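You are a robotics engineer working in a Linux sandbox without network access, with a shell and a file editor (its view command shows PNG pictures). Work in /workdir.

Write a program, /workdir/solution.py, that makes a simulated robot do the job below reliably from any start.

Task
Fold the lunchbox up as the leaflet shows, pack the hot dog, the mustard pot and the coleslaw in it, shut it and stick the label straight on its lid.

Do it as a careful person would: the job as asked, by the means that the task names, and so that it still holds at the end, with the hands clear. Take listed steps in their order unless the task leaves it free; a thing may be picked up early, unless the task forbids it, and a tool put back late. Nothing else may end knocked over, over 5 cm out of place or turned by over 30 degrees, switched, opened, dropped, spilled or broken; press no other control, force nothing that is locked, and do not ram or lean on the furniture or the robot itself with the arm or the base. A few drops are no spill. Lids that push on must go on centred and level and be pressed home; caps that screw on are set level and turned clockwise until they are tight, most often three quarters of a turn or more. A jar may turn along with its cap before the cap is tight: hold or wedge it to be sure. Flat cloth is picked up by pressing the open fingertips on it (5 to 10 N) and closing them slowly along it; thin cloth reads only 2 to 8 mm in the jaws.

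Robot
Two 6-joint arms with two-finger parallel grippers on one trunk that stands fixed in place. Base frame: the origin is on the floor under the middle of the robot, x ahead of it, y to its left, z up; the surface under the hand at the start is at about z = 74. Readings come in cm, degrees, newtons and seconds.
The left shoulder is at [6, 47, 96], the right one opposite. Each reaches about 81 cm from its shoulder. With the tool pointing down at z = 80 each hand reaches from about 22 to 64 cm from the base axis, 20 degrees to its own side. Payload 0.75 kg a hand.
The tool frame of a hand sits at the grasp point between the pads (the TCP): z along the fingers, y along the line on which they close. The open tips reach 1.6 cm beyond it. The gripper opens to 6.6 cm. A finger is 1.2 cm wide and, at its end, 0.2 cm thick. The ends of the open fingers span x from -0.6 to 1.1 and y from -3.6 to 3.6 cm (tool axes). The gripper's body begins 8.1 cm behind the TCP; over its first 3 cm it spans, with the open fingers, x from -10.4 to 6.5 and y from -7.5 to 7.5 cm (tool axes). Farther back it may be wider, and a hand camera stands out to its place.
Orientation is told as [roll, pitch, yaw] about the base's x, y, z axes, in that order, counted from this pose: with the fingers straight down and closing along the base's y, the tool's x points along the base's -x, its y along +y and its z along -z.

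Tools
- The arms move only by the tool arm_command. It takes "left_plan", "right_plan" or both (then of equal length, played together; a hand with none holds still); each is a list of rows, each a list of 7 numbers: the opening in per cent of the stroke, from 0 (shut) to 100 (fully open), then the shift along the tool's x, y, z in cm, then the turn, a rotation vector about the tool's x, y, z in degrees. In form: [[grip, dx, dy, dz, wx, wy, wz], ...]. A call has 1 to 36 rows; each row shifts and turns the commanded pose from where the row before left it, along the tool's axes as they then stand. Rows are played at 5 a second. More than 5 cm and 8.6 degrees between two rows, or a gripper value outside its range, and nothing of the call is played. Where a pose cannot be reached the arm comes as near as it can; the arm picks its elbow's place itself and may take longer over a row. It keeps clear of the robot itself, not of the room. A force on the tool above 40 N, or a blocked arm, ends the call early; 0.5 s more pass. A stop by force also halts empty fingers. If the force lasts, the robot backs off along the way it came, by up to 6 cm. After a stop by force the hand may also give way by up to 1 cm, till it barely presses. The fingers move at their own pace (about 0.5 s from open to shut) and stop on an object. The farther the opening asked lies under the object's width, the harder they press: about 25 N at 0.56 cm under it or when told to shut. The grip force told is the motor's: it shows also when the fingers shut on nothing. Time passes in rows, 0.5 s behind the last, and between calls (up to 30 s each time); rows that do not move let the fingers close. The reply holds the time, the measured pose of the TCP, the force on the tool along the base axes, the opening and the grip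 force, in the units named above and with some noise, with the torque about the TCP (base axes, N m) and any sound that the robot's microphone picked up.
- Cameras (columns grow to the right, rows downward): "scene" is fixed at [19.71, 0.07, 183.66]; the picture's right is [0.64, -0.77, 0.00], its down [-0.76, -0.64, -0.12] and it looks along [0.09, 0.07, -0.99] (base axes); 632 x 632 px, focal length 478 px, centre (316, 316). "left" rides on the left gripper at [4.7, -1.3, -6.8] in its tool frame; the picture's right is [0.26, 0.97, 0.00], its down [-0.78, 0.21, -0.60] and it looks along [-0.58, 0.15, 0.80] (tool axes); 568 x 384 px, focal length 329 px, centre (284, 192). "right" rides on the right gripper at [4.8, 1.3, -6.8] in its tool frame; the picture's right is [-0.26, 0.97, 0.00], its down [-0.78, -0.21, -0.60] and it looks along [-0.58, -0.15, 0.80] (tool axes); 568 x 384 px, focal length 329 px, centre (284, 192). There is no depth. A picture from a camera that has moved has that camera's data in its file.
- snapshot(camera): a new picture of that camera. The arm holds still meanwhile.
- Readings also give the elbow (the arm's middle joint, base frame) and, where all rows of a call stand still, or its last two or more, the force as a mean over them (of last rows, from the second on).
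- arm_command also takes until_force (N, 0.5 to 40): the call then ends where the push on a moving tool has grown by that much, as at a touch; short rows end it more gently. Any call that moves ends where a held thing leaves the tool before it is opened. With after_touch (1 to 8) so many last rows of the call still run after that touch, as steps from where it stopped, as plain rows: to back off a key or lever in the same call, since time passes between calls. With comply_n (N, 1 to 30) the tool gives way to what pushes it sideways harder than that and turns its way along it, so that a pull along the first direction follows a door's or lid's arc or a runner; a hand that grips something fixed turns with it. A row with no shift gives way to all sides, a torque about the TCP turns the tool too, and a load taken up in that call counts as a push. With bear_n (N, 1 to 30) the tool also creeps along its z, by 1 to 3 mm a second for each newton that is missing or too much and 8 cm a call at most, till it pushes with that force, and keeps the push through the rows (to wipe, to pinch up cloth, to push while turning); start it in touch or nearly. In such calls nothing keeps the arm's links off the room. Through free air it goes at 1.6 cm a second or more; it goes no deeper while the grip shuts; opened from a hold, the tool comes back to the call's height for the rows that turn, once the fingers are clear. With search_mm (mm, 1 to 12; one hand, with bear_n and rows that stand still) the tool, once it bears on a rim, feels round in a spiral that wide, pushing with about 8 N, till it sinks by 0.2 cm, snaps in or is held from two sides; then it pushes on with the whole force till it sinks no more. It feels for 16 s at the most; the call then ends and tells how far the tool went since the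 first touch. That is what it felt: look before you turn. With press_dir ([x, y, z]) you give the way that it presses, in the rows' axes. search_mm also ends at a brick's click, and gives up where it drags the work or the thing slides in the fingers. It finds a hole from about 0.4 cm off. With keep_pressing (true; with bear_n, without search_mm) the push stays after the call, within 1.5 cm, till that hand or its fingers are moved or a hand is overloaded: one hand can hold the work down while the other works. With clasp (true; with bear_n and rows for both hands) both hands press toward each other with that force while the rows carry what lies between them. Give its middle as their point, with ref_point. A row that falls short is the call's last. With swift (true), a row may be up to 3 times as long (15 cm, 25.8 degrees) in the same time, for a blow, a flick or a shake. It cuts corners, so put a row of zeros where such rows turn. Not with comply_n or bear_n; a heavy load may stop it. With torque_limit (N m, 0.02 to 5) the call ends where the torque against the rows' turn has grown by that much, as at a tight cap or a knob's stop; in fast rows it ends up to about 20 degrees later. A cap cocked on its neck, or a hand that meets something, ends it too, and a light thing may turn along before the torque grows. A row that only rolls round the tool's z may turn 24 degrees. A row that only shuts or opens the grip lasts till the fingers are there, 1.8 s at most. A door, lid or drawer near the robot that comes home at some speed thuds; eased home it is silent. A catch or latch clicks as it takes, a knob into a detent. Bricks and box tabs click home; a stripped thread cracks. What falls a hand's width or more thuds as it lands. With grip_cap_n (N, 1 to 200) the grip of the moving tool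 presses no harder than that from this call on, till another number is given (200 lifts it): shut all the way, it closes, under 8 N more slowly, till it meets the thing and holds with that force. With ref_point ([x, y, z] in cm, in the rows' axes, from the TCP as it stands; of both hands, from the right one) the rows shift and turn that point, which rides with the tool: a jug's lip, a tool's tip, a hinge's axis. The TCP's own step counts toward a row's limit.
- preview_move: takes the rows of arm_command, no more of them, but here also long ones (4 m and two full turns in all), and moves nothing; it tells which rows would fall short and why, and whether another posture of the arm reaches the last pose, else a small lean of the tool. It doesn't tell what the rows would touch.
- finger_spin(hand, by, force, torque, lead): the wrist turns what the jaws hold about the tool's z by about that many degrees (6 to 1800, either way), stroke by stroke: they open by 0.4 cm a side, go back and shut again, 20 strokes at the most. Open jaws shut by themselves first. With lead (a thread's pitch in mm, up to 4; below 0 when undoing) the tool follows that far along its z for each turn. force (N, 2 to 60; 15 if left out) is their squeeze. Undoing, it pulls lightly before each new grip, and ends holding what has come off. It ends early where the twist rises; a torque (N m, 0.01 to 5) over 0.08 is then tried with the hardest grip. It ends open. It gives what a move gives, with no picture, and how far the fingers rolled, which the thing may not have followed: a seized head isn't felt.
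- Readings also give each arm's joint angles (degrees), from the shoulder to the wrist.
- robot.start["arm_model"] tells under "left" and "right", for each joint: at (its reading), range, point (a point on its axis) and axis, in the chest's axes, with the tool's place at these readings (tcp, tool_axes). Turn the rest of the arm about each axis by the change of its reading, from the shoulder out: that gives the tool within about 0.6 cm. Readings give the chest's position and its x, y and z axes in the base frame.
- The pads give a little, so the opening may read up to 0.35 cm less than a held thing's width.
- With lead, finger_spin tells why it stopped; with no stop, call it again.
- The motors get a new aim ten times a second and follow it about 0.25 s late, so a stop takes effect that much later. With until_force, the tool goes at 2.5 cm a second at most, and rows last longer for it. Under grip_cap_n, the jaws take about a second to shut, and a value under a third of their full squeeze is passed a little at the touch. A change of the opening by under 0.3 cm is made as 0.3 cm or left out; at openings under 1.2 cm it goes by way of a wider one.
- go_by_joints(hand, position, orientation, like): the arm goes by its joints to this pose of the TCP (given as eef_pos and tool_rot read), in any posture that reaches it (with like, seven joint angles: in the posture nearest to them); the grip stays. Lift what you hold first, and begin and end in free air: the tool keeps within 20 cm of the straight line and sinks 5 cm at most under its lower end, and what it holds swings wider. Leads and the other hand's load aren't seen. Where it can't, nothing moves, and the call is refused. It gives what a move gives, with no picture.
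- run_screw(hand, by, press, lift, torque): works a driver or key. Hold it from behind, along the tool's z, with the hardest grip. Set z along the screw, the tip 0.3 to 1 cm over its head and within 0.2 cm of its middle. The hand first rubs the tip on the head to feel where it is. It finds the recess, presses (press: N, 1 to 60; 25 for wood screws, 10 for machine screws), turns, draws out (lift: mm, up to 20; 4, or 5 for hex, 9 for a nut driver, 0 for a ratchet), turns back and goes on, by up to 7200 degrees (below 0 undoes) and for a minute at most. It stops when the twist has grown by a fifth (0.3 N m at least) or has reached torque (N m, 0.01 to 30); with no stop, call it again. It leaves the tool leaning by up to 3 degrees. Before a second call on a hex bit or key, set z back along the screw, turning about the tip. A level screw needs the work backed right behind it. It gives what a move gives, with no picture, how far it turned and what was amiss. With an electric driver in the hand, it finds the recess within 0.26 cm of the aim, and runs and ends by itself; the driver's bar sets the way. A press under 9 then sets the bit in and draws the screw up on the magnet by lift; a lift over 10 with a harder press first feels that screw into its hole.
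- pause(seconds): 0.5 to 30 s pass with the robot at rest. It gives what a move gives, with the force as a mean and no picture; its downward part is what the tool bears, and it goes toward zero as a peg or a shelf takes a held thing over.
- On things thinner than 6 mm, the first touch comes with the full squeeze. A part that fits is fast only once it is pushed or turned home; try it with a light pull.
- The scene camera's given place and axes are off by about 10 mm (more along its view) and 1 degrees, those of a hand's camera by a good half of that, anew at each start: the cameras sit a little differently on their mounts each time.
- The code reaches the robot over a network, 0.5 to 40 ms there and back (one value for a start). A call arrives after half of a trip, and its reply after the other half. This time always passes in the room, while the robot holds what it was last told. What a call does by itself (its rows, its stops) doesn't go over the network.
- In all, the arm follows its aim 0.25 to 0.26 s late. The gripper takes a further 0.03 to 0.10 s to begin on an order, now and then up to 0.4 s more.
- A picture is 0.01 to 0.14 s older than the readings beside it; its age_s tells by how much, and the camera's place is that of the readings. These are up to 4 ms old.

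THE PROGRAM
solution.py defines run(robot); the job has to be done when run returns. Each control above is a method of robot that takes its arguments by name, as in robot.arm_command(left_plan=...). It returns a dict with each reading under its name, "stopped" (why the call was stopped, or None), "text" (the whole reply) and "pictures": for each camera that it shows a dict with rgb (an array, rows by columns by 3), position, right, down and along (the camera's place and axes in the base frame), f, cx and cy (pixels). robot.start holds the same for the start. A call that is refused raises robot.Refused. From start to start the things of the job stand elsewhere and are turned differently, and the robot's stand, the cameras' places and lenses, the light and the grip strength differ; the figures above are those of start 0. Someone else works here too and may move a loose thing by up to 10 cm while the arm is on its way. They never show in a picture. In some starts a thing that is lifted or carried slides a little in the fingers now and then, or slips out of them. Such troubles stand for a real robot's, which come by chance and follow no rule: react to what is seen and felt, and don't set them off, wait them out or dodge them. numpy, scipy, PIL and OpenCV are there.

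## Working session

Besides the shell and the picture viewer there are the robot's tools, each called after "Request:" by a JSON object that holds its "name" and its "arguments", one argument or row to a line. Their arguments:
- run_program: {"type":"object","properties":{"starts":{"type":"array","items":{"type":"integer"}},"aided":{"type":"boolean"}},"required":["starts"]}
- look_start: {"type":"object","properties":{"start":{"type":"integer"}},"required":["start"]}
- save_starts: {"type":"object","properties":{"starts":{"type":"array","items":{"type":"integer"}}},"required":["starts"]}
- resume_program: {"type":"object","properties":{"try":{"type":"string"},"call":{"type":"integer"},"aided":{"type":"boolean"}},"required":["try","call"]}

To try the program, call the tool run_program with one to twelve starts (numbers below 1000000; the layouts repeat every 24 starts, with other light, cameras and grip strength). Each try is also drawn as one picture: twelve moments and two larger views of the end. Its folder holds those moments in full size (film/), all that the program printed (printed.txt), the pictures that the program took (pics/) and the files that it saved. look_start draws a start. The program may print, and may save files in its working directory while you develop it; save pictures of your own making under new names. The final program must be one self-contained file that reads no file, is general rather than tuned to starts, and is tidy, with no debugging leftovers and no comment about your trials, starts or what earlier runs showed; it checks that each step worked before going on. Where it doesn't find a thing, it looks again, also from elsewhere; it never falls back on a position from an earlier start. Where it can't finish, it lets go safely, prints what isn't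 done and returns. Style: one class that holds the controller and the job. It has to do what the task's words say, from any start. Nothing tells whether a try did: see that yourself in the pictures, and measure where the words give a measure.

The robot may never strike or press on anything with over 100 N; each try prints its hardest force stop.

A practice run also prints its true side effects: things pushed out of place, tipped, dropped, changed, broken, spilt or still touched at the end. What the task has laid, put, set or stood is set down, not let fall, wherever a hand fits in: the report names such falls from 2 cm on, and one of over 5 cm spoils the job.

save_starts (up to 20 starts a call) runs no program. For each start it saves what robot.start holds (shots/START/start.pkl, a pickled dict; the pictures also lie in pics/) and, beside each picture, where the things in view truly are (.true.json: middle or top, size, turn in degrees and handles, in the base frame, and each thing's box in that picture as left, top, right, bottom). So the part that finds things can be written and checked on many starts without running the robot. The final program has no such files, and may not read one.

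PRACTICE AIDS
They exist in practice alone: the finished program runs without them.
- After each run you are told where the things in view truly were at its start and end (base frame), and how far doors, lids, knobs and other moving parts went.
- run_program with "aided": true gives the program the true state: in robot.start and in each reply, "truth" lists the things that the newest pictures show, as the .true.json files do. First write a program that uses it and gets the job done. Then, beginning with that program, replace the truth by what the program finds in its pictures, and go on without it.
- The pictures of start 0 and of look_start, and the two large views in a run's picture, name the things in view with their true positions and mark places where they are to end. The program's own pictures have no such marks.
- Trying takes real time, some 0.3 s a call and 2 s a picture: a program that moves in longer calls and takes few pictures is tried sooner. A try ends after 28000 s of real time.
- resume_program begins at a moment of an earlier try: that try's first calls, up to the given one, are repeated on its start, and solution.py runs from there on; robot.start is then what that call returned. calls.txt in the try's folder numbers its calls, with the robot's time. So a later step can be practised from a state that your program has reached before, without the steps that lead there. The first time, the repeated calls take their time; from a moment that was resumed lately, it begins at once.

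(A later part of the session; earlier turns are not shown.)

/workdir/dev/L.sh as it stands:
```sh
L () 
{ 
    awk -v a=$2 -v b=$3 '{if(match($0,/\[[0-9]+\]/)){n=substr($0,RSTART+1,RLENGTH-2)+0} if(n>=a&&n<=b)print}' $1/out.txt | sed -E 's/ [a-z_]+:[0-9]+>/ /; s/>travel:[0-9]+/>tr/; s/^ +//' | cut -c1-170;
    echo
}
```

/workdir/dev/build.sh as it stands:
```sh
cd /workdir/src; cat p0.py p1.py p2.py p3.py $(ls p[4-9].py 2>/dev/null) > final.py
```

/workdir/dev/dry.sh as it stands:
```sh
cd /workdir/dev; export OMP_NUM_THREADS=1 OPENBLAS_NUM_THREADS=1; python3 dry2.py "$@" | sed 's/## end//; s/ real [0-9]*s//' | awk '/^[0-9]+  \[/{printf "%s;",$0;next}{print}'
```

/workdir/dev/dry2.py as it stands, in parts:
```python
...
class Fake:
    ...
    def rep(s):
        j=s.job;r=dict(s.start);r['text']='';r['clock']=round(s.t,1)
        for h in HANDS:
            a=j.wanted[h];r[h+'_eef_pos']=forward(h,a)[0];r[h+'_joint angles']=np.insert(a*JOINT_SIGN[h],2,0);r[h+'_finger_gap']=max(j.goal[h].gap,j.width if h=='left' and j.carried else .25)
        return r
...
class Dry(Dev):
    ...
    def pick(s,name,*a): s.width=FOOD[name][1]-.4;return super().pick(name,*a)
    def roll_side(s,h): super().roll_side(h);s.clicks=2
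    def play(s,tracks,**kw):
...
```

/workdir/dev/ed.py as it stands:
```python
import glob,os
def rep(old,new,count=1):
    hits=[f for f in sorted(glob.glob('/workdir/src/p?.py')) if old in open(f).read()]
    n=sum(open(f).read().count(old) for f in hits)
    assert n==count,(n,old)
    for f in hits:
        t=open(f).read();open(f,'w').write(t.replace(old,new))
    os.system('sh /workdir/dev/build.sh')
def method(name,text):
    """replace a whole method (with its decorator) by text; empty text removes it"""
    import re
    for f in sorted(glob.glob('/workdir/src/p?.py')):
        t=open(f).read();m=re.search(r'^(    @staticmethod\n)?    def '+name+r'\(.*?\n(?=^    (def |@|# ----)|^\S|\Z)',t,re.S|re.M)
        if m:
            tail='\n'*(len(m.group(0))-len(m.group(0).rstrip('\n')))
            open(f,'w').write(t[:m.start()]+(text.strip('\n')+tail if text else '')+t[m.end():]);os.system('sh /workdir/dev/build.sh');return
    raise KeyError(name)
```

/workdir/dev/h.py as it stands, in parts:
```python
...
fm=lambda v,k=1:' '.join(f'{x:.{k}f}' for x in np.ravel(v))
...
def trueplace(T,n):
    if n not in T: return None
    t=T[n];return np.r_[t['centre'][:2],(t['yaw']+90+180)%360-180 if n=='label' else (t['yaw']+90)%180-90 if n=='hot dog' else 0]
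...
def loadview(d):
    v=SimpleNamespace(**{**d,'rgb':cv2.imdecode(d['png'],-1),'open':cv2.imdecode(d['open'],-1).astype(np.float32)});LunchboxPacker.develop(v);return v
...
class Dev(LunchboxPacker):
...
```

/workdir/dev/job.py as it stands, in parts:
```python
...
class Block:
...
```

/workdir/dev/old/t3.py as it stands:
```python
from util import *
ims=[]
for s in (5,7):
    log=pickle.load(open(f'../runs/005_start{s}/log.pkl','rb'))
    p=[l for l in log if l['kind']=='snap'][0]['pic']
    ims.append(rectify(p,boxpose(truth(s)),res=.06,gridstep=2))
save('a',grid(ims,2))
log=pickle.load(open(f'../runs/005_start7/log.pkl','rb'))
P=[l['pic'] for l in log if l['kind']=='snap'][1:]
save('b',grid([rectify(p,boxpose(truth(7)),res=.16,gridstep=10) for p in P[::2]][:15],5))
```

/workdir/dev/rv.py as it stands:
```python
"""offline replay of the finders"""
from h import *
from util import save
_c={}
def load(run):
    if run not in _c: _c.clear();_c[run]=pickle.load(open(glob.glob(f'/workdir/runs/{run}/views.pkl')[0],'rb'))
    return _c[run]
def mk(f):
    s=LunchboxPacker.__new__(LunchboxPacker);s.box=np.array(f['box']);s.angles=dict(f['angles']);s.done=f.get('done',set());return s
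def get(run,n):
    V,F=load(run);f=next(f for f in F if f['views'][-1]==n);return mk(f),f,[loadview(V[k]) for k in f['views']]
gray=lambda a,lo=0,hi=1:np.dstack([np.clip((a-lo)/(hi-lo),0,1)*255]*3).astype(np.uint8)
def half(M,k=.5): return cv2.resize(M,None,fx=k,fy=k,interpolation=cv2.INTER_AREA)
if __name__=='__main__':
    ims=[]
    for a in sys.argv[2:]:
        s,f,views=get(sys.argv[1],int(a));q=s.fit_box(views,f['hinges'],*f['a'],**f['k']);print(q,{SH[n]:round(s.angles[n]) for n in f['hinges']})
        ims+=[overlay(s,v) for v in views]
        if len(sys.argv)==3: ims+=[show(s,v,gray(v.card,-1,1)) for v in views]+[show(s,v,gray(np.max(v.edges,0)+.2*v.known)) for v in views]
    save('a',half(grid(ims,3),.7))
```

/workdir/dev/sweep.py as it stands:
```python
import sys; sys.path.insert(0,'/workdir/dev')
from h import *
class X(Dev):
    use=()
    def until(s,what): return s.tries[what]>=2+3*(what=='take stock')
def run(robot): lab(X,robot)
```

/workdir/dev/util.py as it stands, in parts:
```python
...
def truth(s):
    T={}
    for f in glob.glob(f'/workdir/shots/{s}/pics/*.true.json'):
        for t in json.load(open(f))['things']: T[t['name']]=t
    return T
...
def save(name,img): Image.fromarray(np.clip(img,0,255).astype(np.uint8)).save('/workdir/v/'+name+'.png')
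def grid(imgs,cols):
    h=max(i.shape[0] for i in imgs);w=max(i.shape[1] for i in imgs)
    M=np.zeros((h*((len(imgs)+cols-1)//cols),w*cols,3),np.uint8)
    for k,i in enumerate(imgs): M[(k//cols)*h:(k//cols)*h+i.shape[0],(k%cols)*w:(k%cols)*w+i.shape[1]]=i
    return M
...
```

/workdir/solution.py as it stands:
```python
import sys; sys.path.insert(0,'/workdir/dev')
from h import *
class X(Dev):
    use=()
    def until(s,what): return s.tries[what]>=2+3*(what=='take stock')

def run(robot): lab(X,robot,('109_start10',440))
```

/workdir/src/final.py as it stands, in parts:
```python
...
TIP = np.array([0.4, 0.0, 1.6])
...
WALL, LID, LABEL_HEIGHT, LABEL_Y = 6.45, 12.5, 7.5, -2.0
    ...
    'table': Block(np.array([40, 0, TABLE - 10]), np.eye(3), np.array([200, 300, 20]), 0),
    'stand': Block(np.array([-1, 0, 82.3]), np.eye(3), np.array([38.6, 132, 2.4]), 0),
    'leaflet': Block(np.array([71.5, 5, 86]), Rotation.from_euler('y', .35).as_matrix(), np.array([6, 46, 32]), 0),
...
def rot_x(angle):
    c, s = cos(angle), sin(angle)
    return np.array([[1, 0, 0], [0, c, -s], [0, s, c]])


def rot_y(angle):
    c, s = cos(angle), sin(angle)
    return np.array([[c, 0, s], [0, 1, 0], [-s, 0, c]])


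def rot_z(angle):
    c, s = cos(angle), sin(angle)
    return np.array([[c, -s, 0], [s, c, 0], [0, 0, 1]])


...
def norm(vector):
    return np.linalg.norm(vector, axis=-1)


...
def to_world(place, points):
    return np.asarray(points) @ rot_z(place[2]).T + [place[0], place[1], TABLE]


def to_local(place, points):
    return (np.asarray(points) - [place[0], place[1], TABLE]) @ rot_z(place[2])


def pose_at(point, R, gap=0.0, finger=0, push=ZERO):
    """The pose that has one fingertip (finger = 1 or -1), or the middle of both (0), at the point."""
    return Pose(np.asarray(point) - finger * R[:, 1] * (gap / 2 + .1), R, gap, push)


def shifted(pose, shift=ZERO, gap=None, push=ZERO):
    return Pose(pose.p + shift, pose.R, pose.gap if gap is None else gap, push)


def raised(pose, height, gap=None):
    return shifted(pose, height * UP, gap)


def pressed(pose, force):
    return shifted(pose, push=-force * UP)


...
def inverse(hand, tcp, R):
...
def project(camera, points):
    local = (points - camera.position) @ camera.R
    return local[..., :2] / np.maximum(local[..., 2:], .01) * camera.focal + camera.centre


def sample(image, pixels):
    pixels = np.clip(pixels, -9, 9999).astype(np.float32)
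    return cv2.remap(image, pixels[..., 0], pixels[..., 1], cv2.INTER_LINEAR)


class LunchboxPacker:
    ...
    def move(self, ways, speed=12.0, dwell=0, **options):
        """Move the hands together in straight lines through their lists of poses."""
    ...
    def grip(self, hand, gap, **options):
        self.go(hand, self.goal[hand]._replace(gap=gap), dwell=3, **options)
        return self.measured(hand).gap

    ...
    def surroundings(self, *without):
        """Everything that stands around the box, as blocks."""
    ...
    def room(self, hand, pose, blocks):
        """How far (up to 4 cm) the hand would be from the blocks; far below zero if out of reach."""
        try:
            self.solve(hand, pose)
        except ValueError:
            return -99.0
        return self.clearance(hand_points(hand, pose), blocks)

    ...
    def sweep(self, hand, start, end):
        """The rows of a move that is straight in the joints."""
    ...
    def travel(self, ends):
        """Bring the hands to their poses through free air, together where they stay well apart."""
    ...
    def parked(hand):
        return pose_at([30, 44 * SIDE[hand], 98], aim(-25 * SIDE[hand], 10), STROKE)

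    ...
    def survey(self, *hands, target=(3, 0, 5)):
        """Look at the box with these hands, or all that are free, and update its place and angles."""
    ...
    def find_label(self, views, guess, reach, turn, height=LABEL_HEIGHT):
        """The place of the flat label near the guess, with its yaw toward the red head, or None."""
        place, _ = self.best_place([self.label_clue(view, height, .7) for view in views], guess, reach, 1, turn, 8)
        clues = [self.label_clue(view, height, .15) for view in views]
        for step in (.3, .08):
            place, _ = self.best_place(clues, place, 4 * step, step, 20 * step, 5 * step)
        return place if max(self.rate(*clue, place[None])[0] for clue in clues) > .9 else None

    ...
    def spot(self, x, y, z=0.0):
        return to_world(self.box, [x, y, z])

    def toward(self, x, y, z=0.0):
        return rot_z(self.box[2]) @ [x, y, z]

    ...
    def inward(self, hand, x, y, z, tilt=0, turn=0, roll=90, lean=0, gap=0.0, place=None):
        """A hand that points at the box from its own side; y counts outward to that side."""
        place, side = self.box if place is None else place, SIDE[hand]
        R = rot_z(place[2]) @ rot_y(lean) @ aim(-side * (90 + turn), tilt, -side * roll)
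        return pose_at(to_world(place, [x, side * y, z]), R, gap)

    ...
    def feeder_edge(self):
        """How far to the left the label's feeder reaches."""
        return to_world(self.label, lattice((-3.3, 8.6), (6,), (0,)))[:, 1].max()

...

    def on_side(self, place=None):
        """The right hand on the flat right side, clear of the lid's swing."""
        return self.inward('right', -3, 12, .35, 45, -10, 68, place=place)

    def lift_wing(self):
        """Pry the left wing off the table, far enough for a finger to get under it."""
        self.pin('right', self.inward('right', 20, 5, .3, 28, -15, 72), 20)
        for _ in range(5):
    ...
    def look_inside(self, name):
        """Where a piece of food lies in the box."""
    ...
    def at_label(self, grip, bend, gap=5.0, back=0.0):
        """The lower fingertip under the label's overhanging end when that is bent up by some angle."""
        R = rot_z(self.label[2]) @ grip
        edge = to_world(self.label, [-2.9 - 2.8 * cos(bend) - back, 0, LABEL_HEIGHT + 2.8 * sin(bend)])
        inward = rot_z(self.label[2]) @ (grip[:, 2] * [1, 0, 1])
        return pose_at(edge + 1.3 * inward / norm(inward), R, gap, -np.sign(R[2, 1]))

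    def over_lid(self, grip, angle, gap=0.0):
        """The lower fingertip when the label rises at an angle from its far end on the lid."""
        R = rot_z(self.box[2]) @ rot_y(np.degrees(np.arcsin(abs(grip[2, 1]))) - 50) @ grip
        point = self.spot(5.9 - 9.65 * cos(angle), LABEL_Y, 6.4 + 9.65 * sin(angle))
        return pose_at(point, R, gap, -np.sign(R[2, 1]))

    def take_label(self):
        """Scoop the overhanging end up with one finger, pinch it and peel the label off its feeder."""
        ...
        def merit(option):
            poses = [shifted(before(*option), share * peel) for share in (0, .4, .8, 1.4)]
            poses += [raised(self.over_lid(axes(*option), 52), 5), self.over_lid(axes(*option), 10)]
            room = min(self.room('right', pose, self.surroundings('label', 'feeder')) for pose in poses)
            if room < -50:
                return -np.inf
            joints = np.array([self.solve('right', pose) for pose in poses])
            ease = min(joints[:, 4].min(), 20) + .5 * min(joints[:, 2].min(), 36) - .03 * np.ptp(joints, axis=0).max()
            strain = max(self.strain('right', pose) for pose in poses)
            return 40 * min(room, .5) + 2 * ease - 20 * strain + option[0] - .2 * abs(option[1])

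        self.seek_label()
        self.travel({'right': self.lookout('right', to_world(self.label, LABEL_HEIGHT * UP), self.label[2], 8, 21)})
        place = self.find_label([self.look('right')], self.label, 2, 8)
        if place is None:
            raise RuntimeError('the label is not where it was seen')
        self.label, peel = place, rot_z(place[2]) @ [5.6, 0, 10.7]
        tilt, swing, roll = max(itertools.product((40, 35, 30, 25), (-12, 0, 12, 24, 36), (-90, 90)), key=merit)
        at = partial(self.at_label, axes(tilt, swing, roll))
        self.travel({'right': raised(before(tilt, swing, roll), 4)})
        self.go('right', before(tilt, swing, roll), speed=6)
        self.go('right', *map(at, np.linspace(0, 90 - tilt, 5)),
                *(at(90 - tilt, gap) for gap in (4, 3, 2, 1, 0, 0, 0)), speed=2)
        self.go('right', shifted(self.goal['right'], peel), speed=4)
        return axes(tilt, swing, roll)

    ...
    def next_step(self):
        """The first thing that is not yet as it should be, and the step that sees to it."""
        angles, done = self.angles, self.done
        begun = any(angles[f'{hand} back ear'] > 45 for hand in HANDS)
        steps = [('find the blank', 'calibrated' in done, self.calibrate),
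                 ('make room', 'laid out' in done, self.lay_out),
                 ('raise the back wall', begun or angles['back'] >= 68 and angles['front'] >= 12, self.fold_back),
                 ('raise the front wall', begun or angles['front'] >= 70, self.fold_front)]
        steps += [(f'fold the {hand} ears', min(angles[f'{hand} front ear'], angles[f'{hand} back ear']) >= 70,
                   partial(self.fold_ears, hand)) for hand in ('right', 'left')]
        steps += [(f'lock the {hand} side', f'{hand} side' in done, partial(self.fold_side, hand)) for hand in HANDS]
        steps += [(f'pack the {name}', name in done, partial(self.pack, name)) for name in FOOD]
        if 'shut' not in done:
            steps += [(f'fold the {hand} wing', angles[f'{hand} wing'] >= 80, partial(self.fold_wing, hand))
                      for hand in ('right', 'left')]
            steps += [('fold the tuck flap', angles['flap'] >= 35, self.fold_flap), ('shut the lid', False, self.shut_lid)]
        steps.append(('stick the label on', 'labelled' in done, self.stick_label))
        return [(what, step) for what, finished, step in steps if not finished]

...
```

Request:
{"name": "resume_program", "arguments": {
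  "try": "109_start10",
  "call": 440,
  "aided": true
}}

```text
start 10: the program ran to its end; ended at 871 s after 45 calls; force stops 0; side effects: none; picture: runs/110_start10/film.png
truly, at the start (base frame, cm): lunchbox middle [29.7, 15.2, 74.1], turned -62.0 degrees; hot dog middle [42.6, 34.9, 76.1], turned 15.0 degrees; lunchbox inside top [30.1, 15.4, 74.3], turned -62.0 degrees; mustard pot middle [54.4, 46.0, 75.3], turned 158.0 degrees; coleslaw middle [35.1, 45.7, 75.7], turned 1.0 degrees; label middle [42.4, -34.1, 81.5], turned -84.0 degrees; lunchbox right front ear middle [27.4, -0.6, 74.2], turned to -0.0 degrees (shut 90.0, open 0.0); lunchbox right outer wall middle [36.0, 3.2, 74.2], turned to -0.0 degrees (shut 90.0, open 0.0); lunchbox right wall top middle [37.6, 0.2, 74.2], turned to -0.0 degrees (shut 90.0, open 0.0); lunchbox front wall middle [21.3, 10.7, 74.1], turned to 0.0 degrees (shut 90.0, open 0.0); lunchbox right inner wall middle [39.2, -2.9, 74.2], turned to -0.0 degrees (shut 90.0, open 0.0); lunchbox right back ear middle [44.1, 8.2, 74.1], turned to 0.0 degrees (shut 90.0, open 0.0); lunchbox back wall middle [38.2, 19.6, 74.1], turned to -0.0 degrees (shut 90.0, open 0.0); lunchbox left inner wall middle [20.2, 33.3, 74.2], turned to -0.0 degrees (shut 90.0, open 0.0); lunchbox left back ear middle [32.1, 31.0, 74.2], turned to 0.0 degrees (shut 90.0, open 0.0); lunchbox left wall top middle [21.8, 30.2, 74.2], turned to -0.0 degrees (shut 90.0, open 0.0)
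truly, at the end (base frame, cm): lunchbox middle [39.1, 6.3, 74.1], turned -92.0 degrees; label middle [39.2, 4.2, 80.4], turned -91.0 degrees; lunchbox left wall top middle [39.4, 16.3, 80.5], turned to 82.7 degrees (shut 90.0, open 0.0); lunchbox right wall top middle [38.8, -3.7, 80.5], turned to 84.8 degrees (shut 90.0, open 0.0); lunchbox left lid wing middle [39.3, 15.4, 77.9], turned to 92.4 degrees (shut 90.0, open 0.0); lunchbox right lid wing middle [38.8, -2.8, 77.9], turned to 92.9 degrees (shut 90.0, open 0.0); lunchbox left inner wall middle [39.3, 15.9, 77.4], turned to 96.6 degrees (shut 90.0, open 0.0); lunchbox left outer wall middle [39.4, 16.6, 77.3], turned to 89.6 degrees (shut 90.0, open 0.0); lunchbox right outer wall middle [38.8, -4.1, 77.3], turned to 89.6 degrees (shut 90.0, open 0.0); lunchbox right inner wall middle [38.8, -3.3, 77.4], turned to 94.5 degrees (shut 90.0, open 0.0); lunchbox lid middle [39.1, 6.3, 80.2], turned to 91.0 degrees (shut 90.0, open 0.0); lunchbox front wall middle [32.6, 6.5, 77.3], turned to 89.2 degrees (shut 90.0, open 0.0); lunchbox tuck flap middle [32.9, 6.5, 77.2], turned to 88.6 degrees (shut 90.0, open 0.0); lunchbox back wall middle [45.4, 6.1, 77.3], turned to 91.1 degrees (shut 90.0, open 0.0); label feeder middle [45.0, -33.8, 77.7], turned -84.0 degrees; lunchbox leaflet middle [72.1, 5.0, 88.3], turned -90.0 degrees
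truly, parts that move: lunchbox right front ear turns from 90 (shut) to 0 (open) degrees: -0 at the start, -28.6 to 146.5 on the way, 89.6 at the end; lunchbox right outer wall turns from 90 (shut) to 0 (open) degrees: -0 at the start, -0 to 90.4 on the way, 89.6 at the end; lunchbox right wall top turns from 90 (shut) to 0 (open) degrees: -0 at the start, -0 to 99.7 on the way, 84.8 at the end; lunchbox front wall turns from 90 (shut) to 0 (open) degrees: 0 at the start, 0 to 148.6 on the way, 89.2 at the end; lunchbox right inner wall turns from 90 (shut) to 0 (open) degrees: -0 at the start, -0 to 108 on the way, 94.5 at the end; lunchbox right back ear turns from 90 (shut) to 0 (open) degrees: 0 at the start, -48.4 to 149.3 on the way, 89.6 at the end; lunchbox back wall turns from 90 (shut) to 0 (open) degrees: -0 at the start, -0.1 to 153.1 on the way, 91.1 at the end; lunchbox left inner wall turns from 90 (shut) to 0 (open) degrees: -0 at the start, -0 to 110.7 on the way, 96.6 at the end
```

View /workdir/runs/110_start10/film.png

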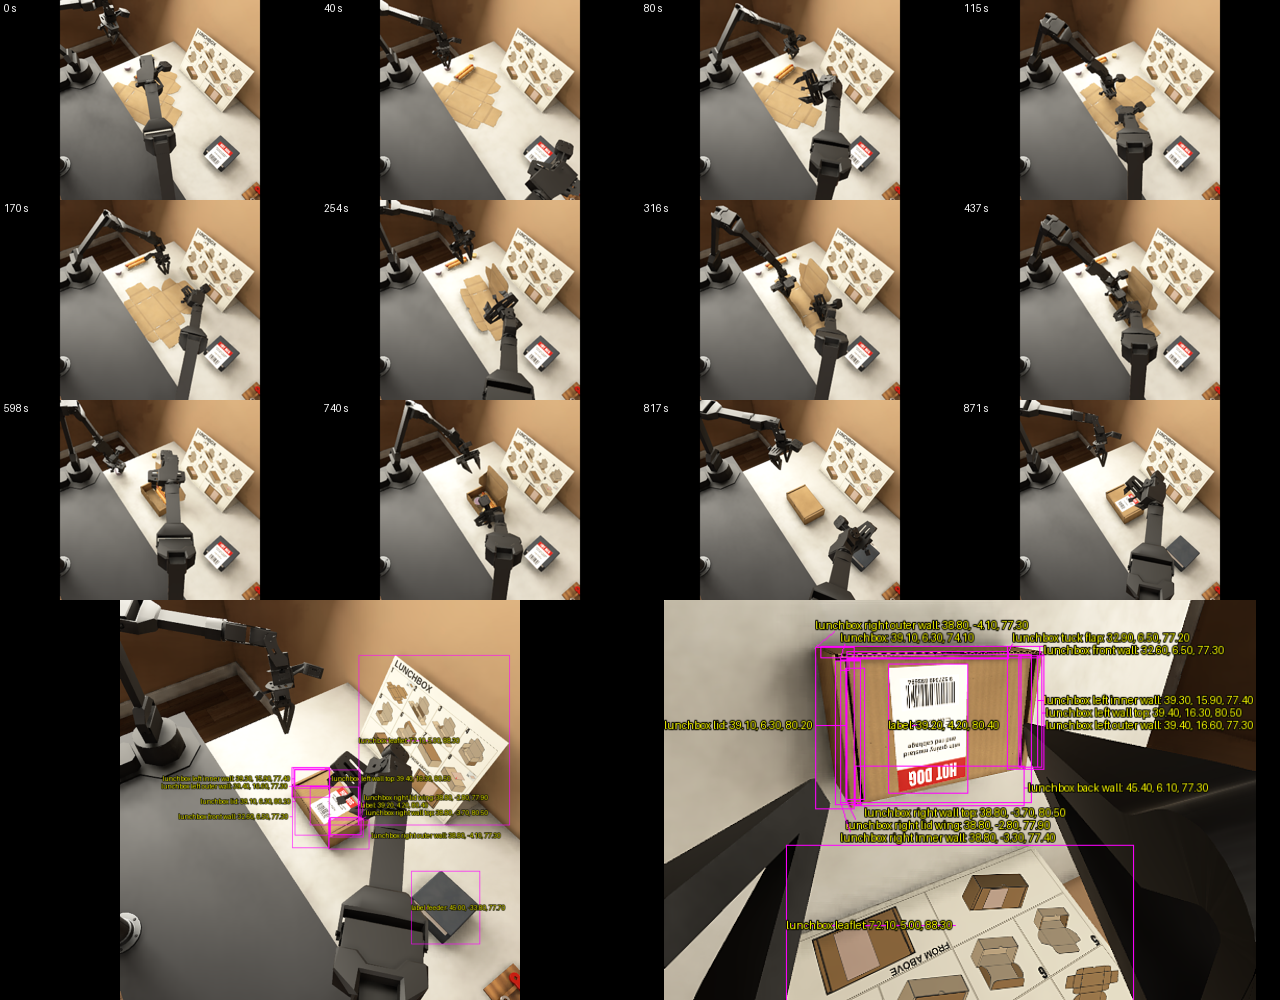

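```bash
cd /workdir/runs; . ../dev/L.sh; L 110_start10 445 480; cd ../dev; python3 - <<'EOF'
t=open('dry2.py').read()
t=t.replace("    def roll_side(s,h)","    def look_inside(s,name): s.survey('left');return np.array([0,.6,0])\n    def roll_side(s,h)")
t=t.replace("max(j.goal[h].gap,j.width if h=='left' and j.carried else .25)","max(j.goal[h].gap,j.width if h=='left' and (j.carried or 'settle_hot_dog' in [f.name for f in traceback.extract_stack()]) else .25)")
open('dry2.py','w').write(t)
EOF
time sh dry.sh
```

```text
[445] 805.6 take_label:1713>tr R(0.2 -40.4 12.1) e(-1 -2 -1) F(7 7 -4) g5.10
[446] 806.9 take_label:1714 R(0.1 -40.4 8.1) e(-1 -1 -1) F(1 2 4) g5.10
[447] 812.4 take_label:1715 R(1.5 -40.3 8.9) e(3 -2 2) F(6 0 6) g0.00
[448] 816.2 take_label:1717 R(6.9 -39.2 19.5) e(1 0 1) F(0 0 -7) g0.00
[449] 816.9 survey:931>tr L(-5.6 12.6 26.1) e(-1 1 1) F(7 -8 2) g6.60
* fit[451] q0.46 true(38.0 5.7 -1.5) err(0.0 -0.0 0.1) T~89(-8) lT~83(+7) lI~97(-7)
[452] 819.9 travel:596 L(-0.1 22.0 14.3) e(-1 -0 0) F(1 -1 4) g3.50
[453] 823.8 stick_label:1728 R(-0.1 -2.0 16.0) e(-1 -0 -1) F(1 2 3) g0.00
[454] 825.5 stick_label:1729 R(-0.1 -2.0 13.8) e(-2 0 -3) F(1 3 4) g0.00
[455] 828.5 stick_label:1730 R(-3.4 -2.1 8.0) e(2 -1 -2) F(2 2 4) g0.00
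[456] 831.0 pin:1039>tr L(4.1 -2.1 7.8) e(-1 -1 -0) F(-15 17 -1) g3.50
[457] 832.1 pin:1040 L(4.0 -2.2 6.8) e(-2 -2 5) F(10 -10 21) g3.53
[458] 833.4 stick_label:1732 R(-2.8 -2.0 9.0) e(1 0 1) F(-0 0 -6) g2.00
[459] 835.9 stick_label:1733 R(-5.9 -2.2 9.9) e(-0 -2 -2) F(5 20 -5) g2.00
[460] 837.2 stick_label:1734 R(-5.9 -2.0 16.2) e(-0 0 1) F(1 0 -6) g2.00
[461] 842.4 travel:596 R(-6.7 -49.9 23.9) e(0 -1 -1) F(9 2 3) g6.40
While trying to stick the label on: the left arm would be at the end of a joint
## [461] 842s take stock
[462] 846.7 <genexpr>:1799>take_stock:1783>let_go:1779>tr L(-8.9 38.1 24.1) e(0 0 1) F(7 -1 3) g6.43
[464] 848.2 <genexpr>:1799>take_stock:1783>let_go:1779>tr R(-6.8 -49.9 23.8) e(-0 -1 -2) F(6 1 2) g6.40
[466] 852.5 <genexpr>:1799>take_stock:1785>survey:931>tr L(-5.5 12.6 26.1) e(1 -1 1) F(-8 5 -3) g6.43 R(-5.5 -12.5 26.1) e(2 2 1) F(-7 -8 -3) g6.40
* fit[469] q0.47 true(38.1 6.3 -1.0) err(-0.2 0.2 0.1) T~89(-8) lT~83(+7) lI~97(-7)
## [469] 852s stick the label on
[470] 855.2 take_label:1705>seek_label:1013>tr R(-8.5 -39.4 29.0) e(-1 0 -0) F(9 5 2) g6.40
* label[471] None true(38.2 4.2 -1.0)
[472] 856.8 take_label:1705>seek_label:1013>tr R(-13.4 -29.5 29.1) e(1 0 1) F(-7 -7 -3) g6.40
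* label[473] None true(38.2 4.2 -1.0)
[474] 859.0 take_label:1705>seek_label:1013>tr R(3.5 -39.3 29.0) e(-0 -0 0) F(-11 -2 -6) g6.40
* label[475] None true(38.2 4.2 -1.0)
[476] 861.3 take_label:1705>seek_label:1013>tr R(-8.4 -53.5 29.0) e(-0 0 0) F(9 -3 3) g6.40
* label[477] None true(38.2 4.2 -1.0)
While trying to stick the label on: the label is not to be seen
## [477] 861s take stock
[478] 863.9 <genexpr>:1799>take_stock:1783>let_go:1779>tr L(-8.5 37.2 24.0) e(1 -2 -0) F(8 -1 4) g6.43
[480] 867.1 <genexpr>:1799>take_stock:1783>let_go:1779>tr R(-7.1 -50.7 24.0) e(0 -0 -0) F(8 -1 3) g6.40

0  [327] 828s;1  [323] 800s;2  [323] 797s;3  [323] 811s;4  [313] 778s;5  [314] 778s;6  [323] 797s;7  [314] 782s;8  [323] 796s;9  [323] 804s;10  [315] 788s;11  [323] 794s;12  [327] 823s;13  [323] 802s;14  [314] 793s;15  [323] 798s;16  [323] 796s;17  [318] 808s;18  [323] 799s;19  [327] 824s;20  [314] 787s;21  [323] 801s;22  [323] 798s;23  [323] 800s;fold_back>set_back_crease:1293/l/body/table x24 0:-0.0 1:-0.0 2:-0.0 3:-0.0 4:-0.0
fold_back>set_back_crease:1296/l/body/table x24 0:0.9 1:0.9 2:0.9 3:0.9 4:0.9
fold_front:1327/l/roll x24 20:6.3 9:6.4 14:6.4 13:6.8 3:6.9
fold_front:1327/L-R x24 0:1.2 1:1.2 2:1.2 3:1.2 4:1.2
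fold_front:1329/L-R x24 0:1.3 1:1.3 2:1.3 3:1.3 4:1.3
fold_ears>hold_box>release_box:1373/L-R x10 0:1.2 2:1.2 3:1.2 9:1.2 13:1.2
stick_label>take_label:1714/r/body/stand x4 0:0.5 5:0.7 13:0.7 21:0.7
stick_label>take_label:1715/r/body/stand x4 0:0.7 5:0.7 13:0.7 21:0.7
lay_out>put_aside>pick:1080/l/f/leaflet x1 3:-0.0
put_aside>pick>carry:1086/l/f/leaflet x1 3:0.4
fold_front:1329/l/roll x7 20:7.3 9:7.4 14:7.4 3:7.8 13:7.8
calibrate>travel:596/l/roll x1 9:2.2
fold_back:1256/r/body/feeder x2 9:-0.7 15:0.5
fold_back:1261/r/body/feeder x2 9:-0.7 15:0.5
fold_side>roll_side>travel:596/l/body/hot dog x2 14:1.0 20:1.0
fold_side>roll_side:1464/l/body/hot dog x1 20:1.0
fold_side>roll_side>travel:596/r/body/feeder x1 20:1.0
real	1m44.538s
user	3m21.956s
sys	0m0.524s
```

```bash
cd /workdir/dev; cat > st.py <<'EOF'
from h import *
def state(run,n):
    s=Dev.__new__(Dev);s.__dict__.update(pickle.loads(pickle.load(open(f'/workdir/runs/{run}/states.pkl','rb'))[n]));return s
EOF
python3 - <<'EOF'
from st import *
s=state('109_start10',440);print(fm(s.offset['left']))
for x in(5.7,3,0,-4.8):
  for ln in (0,8):
    p=s.inward('left', x, LABEL_Y, 6.3, lean=ln+np.interp(x, [-5, 4], [-6, 9]), gap=3.5);print(x,ln,fm(inverse('left',p.p-p.R@TIP,p.R)-s.offset['left']))
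for r in ('109_start2','109_start5','109_start6','109_start7','109_start8'):
    s=state(r,30);print(fm(s.offset['left']),'|',fm(s.offset['right']))
EOF
```

```text
0.3 -0.2 0.5 -0.6 2.5 -0.4
5.7 0 -46.7 68.6 21.2 -5.8 93.9 -44.7Traceback (most recent call last):
  File "<stdin>", line 5, in <module>
  File "/workdir/src/final.py", line 149, in inverse
    raise ValueError(f'the {hand} arm cannot reach that far')
ValueError: the left arm cannot reach that far
```

```bash
cd /workdir/dev; python3 - <<'EOF'
from ed import *
method('on_side','''
    def on_side(self, place=None):
        """The right hand on the flat right side, clear of the lid's swing and of the feeder."""
        place = self.box if place is None else place
        tilt = np.interp(place[1] - self.feeder_edge(), [24, 28], [32, 45])
        return self.inward('right', -3, 12, .35, tilt, -10, 68, place=place)
''')
method('stick_label','''
    def on_label(self, x, y=LABEL_Y, lean=-6):
        return self.inward('left', x, y, 6.3, lean=lean, gap=3.5)

    def label_on_lid(self):
        """Where on the lid the label lies."""
        place = self.find_label(self.survey(), np.r_[self.spot(.2, LABEL_Y)[:2], self.box[2]], 5, 24, WALL)
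        if place is None:
            self.done.discard('label laid')
            raise RuntimeError('the label is not on the lid')
        return to_local(self.box, to_world(place, ZERO))

    def lay_label(self):
        """Land the label's far end on the lid and lay the rest down after it."""
        laying = partial(self.over_lid, self.take_label())
        self.survey('left')
        self.travel({'left': shifted(self.on_label(0, lean=0), self.toward(0, 24, 8))})
        self.go('right', *self.sweep('right', self.goal['right'], raised(laying(52), 5)), raised(laying(52), 2),
                speed=16)
        self.go('right', laying(52), speed=3, dwell=2)
        self.go('right', *map(laying, (45, 38, 31, 24, 17, 10)), speed=4)
        self.pin('left', self.on_label(3.8, lean=6), 6)
        self.go('right', *(laying(10, gap) for gap in (1, 2, 2, 2)))
        self.go('right', *(shifted(laying(10, 2), self.toward(x, 0, z)) for x, z in ((-1.5, -.4), (-3, 1.2))), speed=2)
        self.done.add('label laid')
        self.move({hand: [raised(self.goal[hand], 6)] for hand in HANDS})

    def press_label(self):
        middle, y, _ = self.label_on_lid()
        dabs = [self.on_label(x, y) for x in np.clip(middle + np.linspace(5, -5, 11), -5.4, 5.6)]
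        self.travel({'right': self.parked('right'), 'left': raised(dabs[0], 3)})
        self.go('left', *(pose for dab in dabs for pose in (
            raised(dab, .9), raised(dab, .5), dab, pressed(dab, 6), pressed(dab, 6), raised(dab, .7))))
        self.go('left', raised(self.goal['left'], 5))
        self.label_on_lid()
        self.done.add('labelled')
''')
rep("""        steps.append(('stick the label on', 'labelled' in done, self.stick_label))
""","""        steps += [('lay the label on the lid', 'label laid' in done, self.lay_label),
                  ('press the label on', 'labelled' in done, self.press_label)]
""")
EOF
cat > /tmp/lab.py <<'EOF'
from st import *
from util import truth
s=state('109_start10',440);s.offset={h:np.zeros(6) for h in HANDS}
def axes(tilt, swing, roll): return rot_y(-tilt) @ rot_x(swing) @ aim(0, 0, roll)
for n in (18,15,9,0,5,13,3,12):
    s.label=trueplace(truth(n),'label');peel=rot_z(s.label[2]) @ [5.6, 0, 10.7];print(n,fm(s.label))
    for tilt in (40,30,20,10,0):
        o=[]
        for swing in (-24,-12,0,12,24,36,50):
            best=[]
            for roll in (-90,90):
                g=axes(tilt,swing,roll);b=s.at_label(g,0,back=1+1.3*sin(tilt))
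                P=[raised(b,4),*(shifted(b,k*peel) for k in (0,.4,.8,1.4)),raised(s.over_lid(g,52),5),s.over_lid(g,10)]
                best.append(min(s.room('right',p,s.surroundings('label','feeder')) for p in P))
            o.append(f'{max(best):5.1f}')
        print('  ',tilt,*o)
EOF
cp /tmp/lab.py t3.py; python3 t3.py
```

```text
18 24.2 -28.7 -1.0
   40 -99.0  -1.2  -0.9  -1.2  -1.2 -99.0 -99.0
   30 -99.0  -1.2  -1.2  -1.1  -1.2 -99.0 -99.0
   20 -99.0  -1.2  -0.9  -1.2  -1.2  -1.1  -1.2
   10 -99.0  -1.0  -0.6  -0.9  -1.2  -1.1  -1.1
   0 -99.0  -0.8  -0.6  -0.8  -1.1  -0.8  -1.1
15 27.6 -27.0 -13.0
   40 -99.0  -0.7  -0.9  -1.2  -1.2  -1.1 -99.0
   30 -99.0  -0.3  -0.3  -0.7  -1.2  -1.1  -1.2
   20 -99.0   0.1   0.2  -0.1  -0.7 -99.0  -1.1
   10 -99.0   0.8   0.7   0.3  -0.3  -0.6  -1.1
   0 -99.0   1.3   1.2   0.8   0.1  -0.1  -1.1
9 29.4 -25.2 -4.0
   40 -99.0  -0.6  -0.2  -0.6  -0.9 -99.0  -1.1
   30 -99.0   0.2   0.3   0.2  -0.4 -99.0  -1.2
   20 -99.0   1.0   0.9   0.9   0.2   0.1  -1.1
   10 -99.0   1.8   1.8   1.6   1.1   0.8  -0.6
   0 -99.0   1.8   1.8   1.8   1.8   1.5   0.6
0 28.7 -30.3 29.0
   40 -99.0  -0.6  -0.3   0.1   0.1   0.1   0.0
   30 -99.0  -0.2   0.1   0.7   0.9   1.1   1.3
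   20 -99.0   0.3   0.7   1.3   1.7   2.1   2.5
   10 -99.0   0.9   1.5   1.8   1.8   2.1   3.3
   0 -99.0   1.6   1.8   1.8   1.8   2.1   3.3
5 31.0 -33.8 -21.0
   40 -99.0   0.6   0.3   0.1  -0.5  -1.2 -99.0
   30 -99.0   1.5   1.1   0.7   0.5 -99.0  -0.9
   20 -99.0   1.8   1.8   1.6   1.2   0.2  -1.1
   10 -99.0   1.8   1.8   1.8   1.8   1.0   0.2
   0 -99.0   1.8   1.8   1.8   1.8   1.8   0.8
13 33.5 -29.1 24.0
   40 -99.0   0.6   1.2   1.5   1.6   2.1   3.3
   30 -99.0   1.8   1.8   1.8   1.8   2.1   3.3
   20 -99.0   1.8   1.8   1.8   1.8   2.1   3.3
   10 -99.0   1.8   1.8   1.8   1.8   2.1   3.3
   0 -99.0   1.8   1.8   1.8   1.8   2.1   3.3
3 34.1 -27.2 7.0
   40 -99.0   0.7   1.3   0.9   0.7   0.7   1.0
   30 -99.0   1.8   1.8   1.8   1.8   2.1   2.2
   20 -99.0   1.8   1.8   1.8   1.8   2.1   3.3
   10 -99.0   1.8   1.8   1.8   1.8   2.1   3.3
   0 -99.0   1.8   1.8   1.8   1.8   2.1   3.3
12 45.4 -36.0 36.0
   40 -99.0   1.8   1.8   1.8   1.8   2.1   3.3
   30 -99.0   1.8 -99.0   1.8   1.8   2.1   3.3
   20 -99.0   1.8   1.8   1.8   1.8   2.1   3.3
   10 -99.0   1.8   1.8   1.8   1.8   2.1   3.3
   0 -99.0   1.8   1.8   1.8   1.8   2.1   3.3
```

Request:
{"name": "look_start", "arguments": {
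  "start": 18
}}

```text
clock: 0.0
left_eef_pos: [34.78, 48.53, 103.71]
left_tool_rot: [-0.1, 0.5, 0.0]
left_force: [-0.8, 0.3, -0.8]
left_torque: [-0.01, -0.03, 0.01]
left_finger_gap: 6.6
left_grip_force: 0.0
left_joint angles: [-3.1, -12.8, 0.0, 108.3, 0.1, 85.0, -3.1]
left_elbow: [5.2, 47.0, 126.59]
right_eef_pos: [28.98, 1.2, 99.09]
right_tool_rot: [-0.7, 0.3, 0.0]
right_force: [0.8, 0.9, 0.0]
right_torque: [-0.05, 0.03, -0.01]
right_finger_gap: 6.6
right_grip_force: 0.0
right_joint angles: [64.5, 40.2, 0.0, 42.1, 0.0, 98.4, 64.4]
right_elbow: [16.31, -25.4, 115.09]
chest position: [-0.0, -0.01, 96.0]
chest axes: [[1.0, 0.0, 0.0], [0.0, 1.0, 0.0], [0.0, 0.0, 1.0]]
pictures: runs/111_start18/pics/000_scene.png, runs/111_start18/pics/000_right.png, runs/111_start18/pics/000_left.png
```

View /workdir/shots/18/pics/000_scene.png

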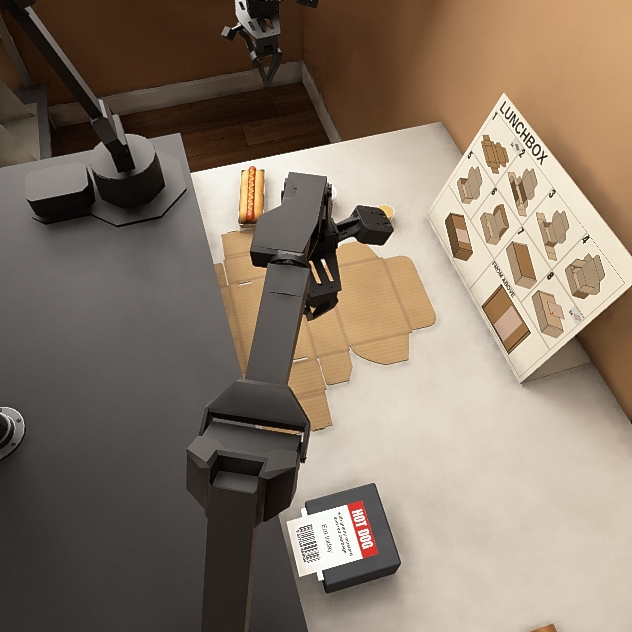

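```bash
cd /workdir/dev; python3 - <<'EOF'
from rv import *
im=np.array(Image.open('/workdir/shots/18/pics/000_scene.png').convert('RGB'))
ims=[cv2.resize(im[490:586,260:402],(568,384),interpolation=cv2.INTER_CUBIC)]
V,F=load('109_start10');c=[]
for n,d in V.items():
    if d['name']=='scene' or n<31: continue
    P=np.array([[18.3,y,82] for y in range(-50,51,2)]);u=project(d['camera'],P);k=((u>0)&(u<[568,384])).all(1)&((P-d['camera'].position)@d['camera'].R[:,2]>1)
    if k.sum()>5: c.append((d['camera'].position[0],n,k.sum()))
c.sort();print([(round(a),n,k) for a,n,k in c[:6]+c[-6:]])
for _,n,_ in (c[0],c[-1],c[-2]):
    v=loadview(V[n]);im=v.rgb.copy()
    for z,col in((83.5,(255,0,0)),(81,(0,255,0)),(78,(0,0,255))):
        for u in project(v.camera,np.array([[18.3,y,z] for y in np.arange(-50,51,1.)])):
            if abs(u).max()<2000: cv2.circle(im,tuple(map(int,u)),1,col,-1)
    ims.append(im)
save('a',grid(ims,2))
EOF
```

```text
[(22, 352, np.int64(8)), (24, 329, np.int64(6)), (25, 439, np.int64(23)), (28, 301, np.int64(8)), (28, 387, np.int64(25)), (28, 377, np.int64(12)), (29, 411, np.int64(21)), (29, 420, np.int64(21)), (29, 424, np.int64(20)), (29, 315, np.int64(10)), (29, 323, np.int64(8)), (30, 346, np.int64(8))]
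```

View /workdir/v/a.png

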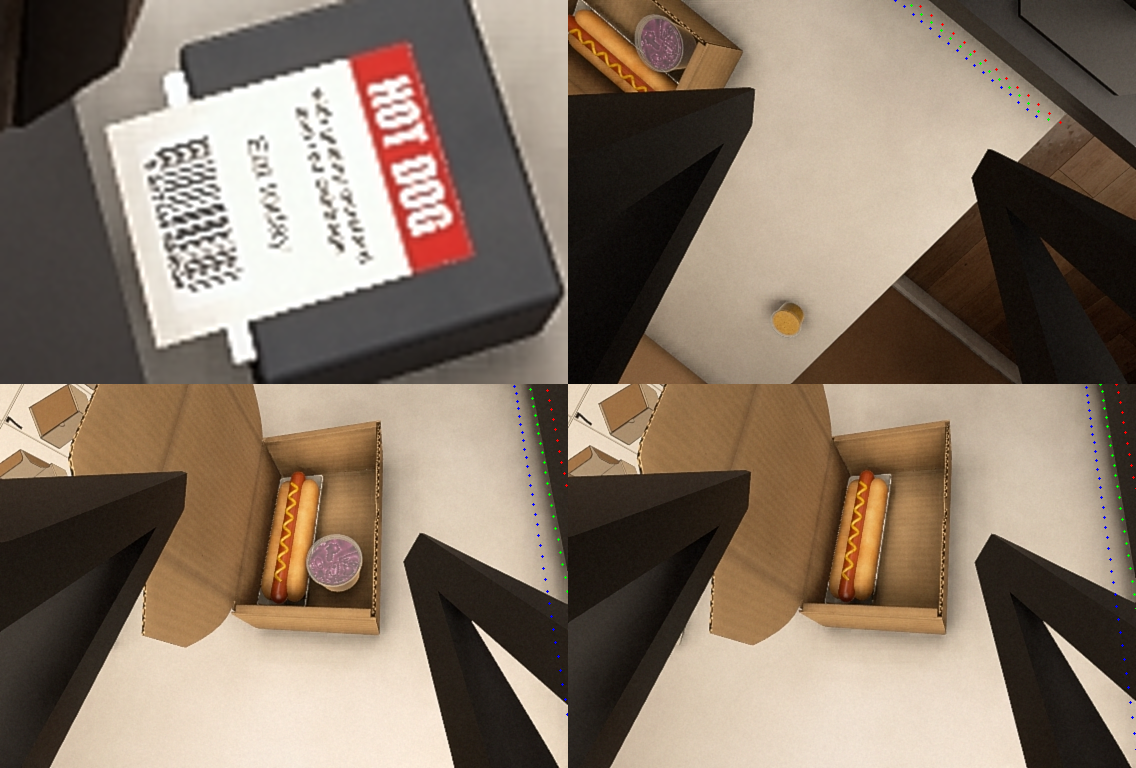

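```bash
cd /workdir/dev; cat > t4.py <<'EOF'
from rv import *
for run in ('109_start10','109_start2','109_start5'):
  V,F=load(run);print(run);seen=0
  for n,d in V.items():
    if n<31 or (d['name']=='scene' and seen): continue
    c=d['camera'];ang=np.arange(-60,15,.05)
    ys=np.arange(-45,51,1.);r=(c.position[2]-82)
    P=np.array([[[c.position[0]+r*np.tan(np.radians(a)),y,82] for y in ys] for a in ang]);m=(abs(P[:,0,0]-17)<5);P=P[m];ang=ang[m]
    if len(P)<20: continue
    u=project(c,P);H,W=(632,632) if d['name']=='scene' else (384,568);ok=((u>1)&(u<[W-2,H-2])).all(2)&((P-c.position)@c.R[:,2]>1)
    if ok[np.argmin(abs(P[:,0,0]-17))].sum()<4: continue
    v=loadview(d);g=sample(np.log(v.rgb.astype(np.float32).mean(2)+10),u);g[~ok]=np.nan
    import warnings;warnings.simplefilter('ignore');dg=np.nan_to_num(np.nanmedian(g[4:]-g[:-4],1));x=P[2:-2,0,0]
    i=dg.argmax();j=dg[:i].argmin() if i else 0;seen+=d['name']=='scene'
    print(' ',n,d['name'],fm(c.position),'low x@82 %.2f (%.2f) up %.2f (%.2f)'%(x[i],dg[i],x[j],dg[j]))
EOF
python3 t4.py | awk 'NF<3 || !s[$2 int($3/2) int($5/3) r]++ {print} NF<3{r=$1}'
```

```text
109_start10
  47 right 28.7 -3.8 109.2 low x@82 18.45 (0.24) up 16.45 (-0.02)
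  48 scene 2.5 -43.3 167.9 low x@82 16.76 (0.12) up 16.37 (-0.01)
  289 left 28.7 28.4 107.3 low x@82 18.82 (0.05) up 13.20 (-0.02)
  301 left 27.6 43.6 109.7 low x@82 18.27 (0.23) up 16.04 (-0.34)
  327 left 28.6 44.5 110.2 low x@82 18.35 (0.60) up 15.91 (-0.38)
  329 left 24.3 46.7 100.1 low x@82 14.28 (0.81) up 13.88 (-1.02)
  352 left 22.3 41.1 110.2 low x@82 14.59 (1.07) up 14.43 (-1.41)
  377 right 27.8 -10.9 108.2 low x@82 18.32 (0.32) up 15.97 (-0.58)
  387 right 27.7 -11.6 107.9 low x@82 18.83 (0.02) up 12.10 (-0.02)
  392 right 28.3 -11.6 107.9 low x@82 19.55 (0.02) up 12.27 (-0.02)
  439 right 25.1 -15.5 115.2 low x@82 17.61 (0.14) up 16.19 (-0.10)
109_start2
  70 right 18.8 -4.7 108.6 low x@82 14.49 (0.03) up 14.42 (-0.01)
  335 left 28.8 43.9 109.4 low x@82 18.95 (0.50) up 16.62 (-0.35)
  337 left 27.5 46.9 99.3 low x@82 19.53 (0.44) up 16.38 (-0.46)
  360 left 22.1 40.5 109.2 low x@82 15.53 (0.41) up 15.38 (-0.60)
  395 right 29.1 -10.1 108.6 low x@82 20.07 (0.06) up 17.66 (-0.17)
  418 left 28.8 22.3 106.6 low x@82 19.74 (0.09) up 12.20 (-0.02)
  435 right 30.3 -11.3 108.5 low x@82 19.92 (0.07) up 17.15 (-0.50)
  449 right 27.2 -15.1 115.3 low x@82 19.45 (0.03) up 17.27 (-0.05)
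109_start5
  36 left 22.8 35.1 100.7 low x@82 18.52 (0.65) up 16.98 (-0.29)
  59 right 23.8 -16.9 108.1 low x@82 18.71 (0.01) up 17.35 (-0.01)
  60 scene -2.1 8.6 214.3 low x@82 17.82 (0.85) up 17.23 (-0.04)
  216 right 28.9 -5.3 108.3 low x@82 19.35 (0.40) up 16.94 (-0.47)
```

```bash
cd /workdir/dev; python3 - <<'EOF'
from ed import *
rep("Block(np.array([-1, 0, 82.3]), np.eye(3), np.array([38.6, 132, 2.4]), 0)","Block(np.array([-1, 0, 80]), np.eye(3), np.array([38.2, 132, 6.8]), 0)")
method('at_label','''
    def at_label(self, grip, bend, gap=STROKE, back=0.0):
        """The lower fingertip under the label's overhanging end when that is bent up by some angle."""
        R, inward = rot_z(self.label[2]) @ grip, grip[:, 2] * [1, 0, 1]
        tip = [-2.9 - 2.8 * cos(bend) - back, 0, 2.8 * sin(bend)] + 1.3 * inward / norm(inward)
        tip[2] = LABEL_HEIGHT + max(tip[2], -.55 * STROKE * abs(grip[2, 1]))
        return pose_at(to_world(self.label, tip), R, gap, -np.sign(R[2, 1]))
''')
rep("40 * min(room, .5) + 2 * ease","25 * min(room, 1.2) + 2 * ease")
rep("itertools.product((40, 35, 30, 25), (-12","itertools.product(range(15, 41, 5), (-12")
rep("for gap in (4, 3, 2, 1, 0, 0, 0)","for gap in (5.4, 4.2, 3, 2, 1, 0, 0, 0)")
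EOF
sh dry.sh 0 5 9 13 15 18 21 12; cp sweep.py ../solution.py
```

```text
0 While trying to press the label on: the left arm cannot reach that far | Not done: press the label on |  [347] 843s
5 While trying to press the label on: the left arm cannot reach that far | Not done: press the label on |  [339] 822s
9 While trying to press the label on: the left arm cannot reach that far | Not done: press the label on |  [347] 847s
13 While trying to press the label on: the left arm cannot reach that far | Not done: press the label on |  [348] 846s
15 While trying to press the label on: the left arm cannot reach that far | Not done: press the label on |  [347] 843s
18 While trying to press the label on: the left arm cannot reach that far | Not done: press the label on |  [347] 841s
21 While trying to press the label on: the left arm cannot reach that far | Not done: press the label on |  [348] 845s
12 While trying to press the label on: the left arm cannot reach that far | Not done: press the label on |  [350] 864s
fold_back>set_back_crease:1295/l/body/table x8 0:-0.0 5:-0.0 9:-0.0 12:-0.0 13:-0.0
fold_back>set_back_crease:1298/l/body/table x8 0:0.9 5:0.9 9:0.9 12:0.9 13:0.9
fold_front:1329/l/roll x8 9:6.4 13:6.8 15:6.9 0:7.1 5:7.2
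fold_front:1329/L-R x8 0:1.2 5:1.2 9:1.2 12:1.2 13:1.2
fold_front:1331/L-R x8 0:1.3 5:1.3 9:1.3 12:1.3 13:1.3
fold_ears>hold_box>release_box:1375/L-R x4 0:1.2 9:1.2 13:1.2 15:1.2
calibrate>travel:596/l/roll x1 9:2.2
fold_back:1258/r/body/feeder x2 9:-0.2 15:0.7
fold_back:1263/r/body/feeder x2 9:-0.2 15:0.7
fold_front:1331/l/roll x3 9:7.4 13:7.8 15:7.9
```

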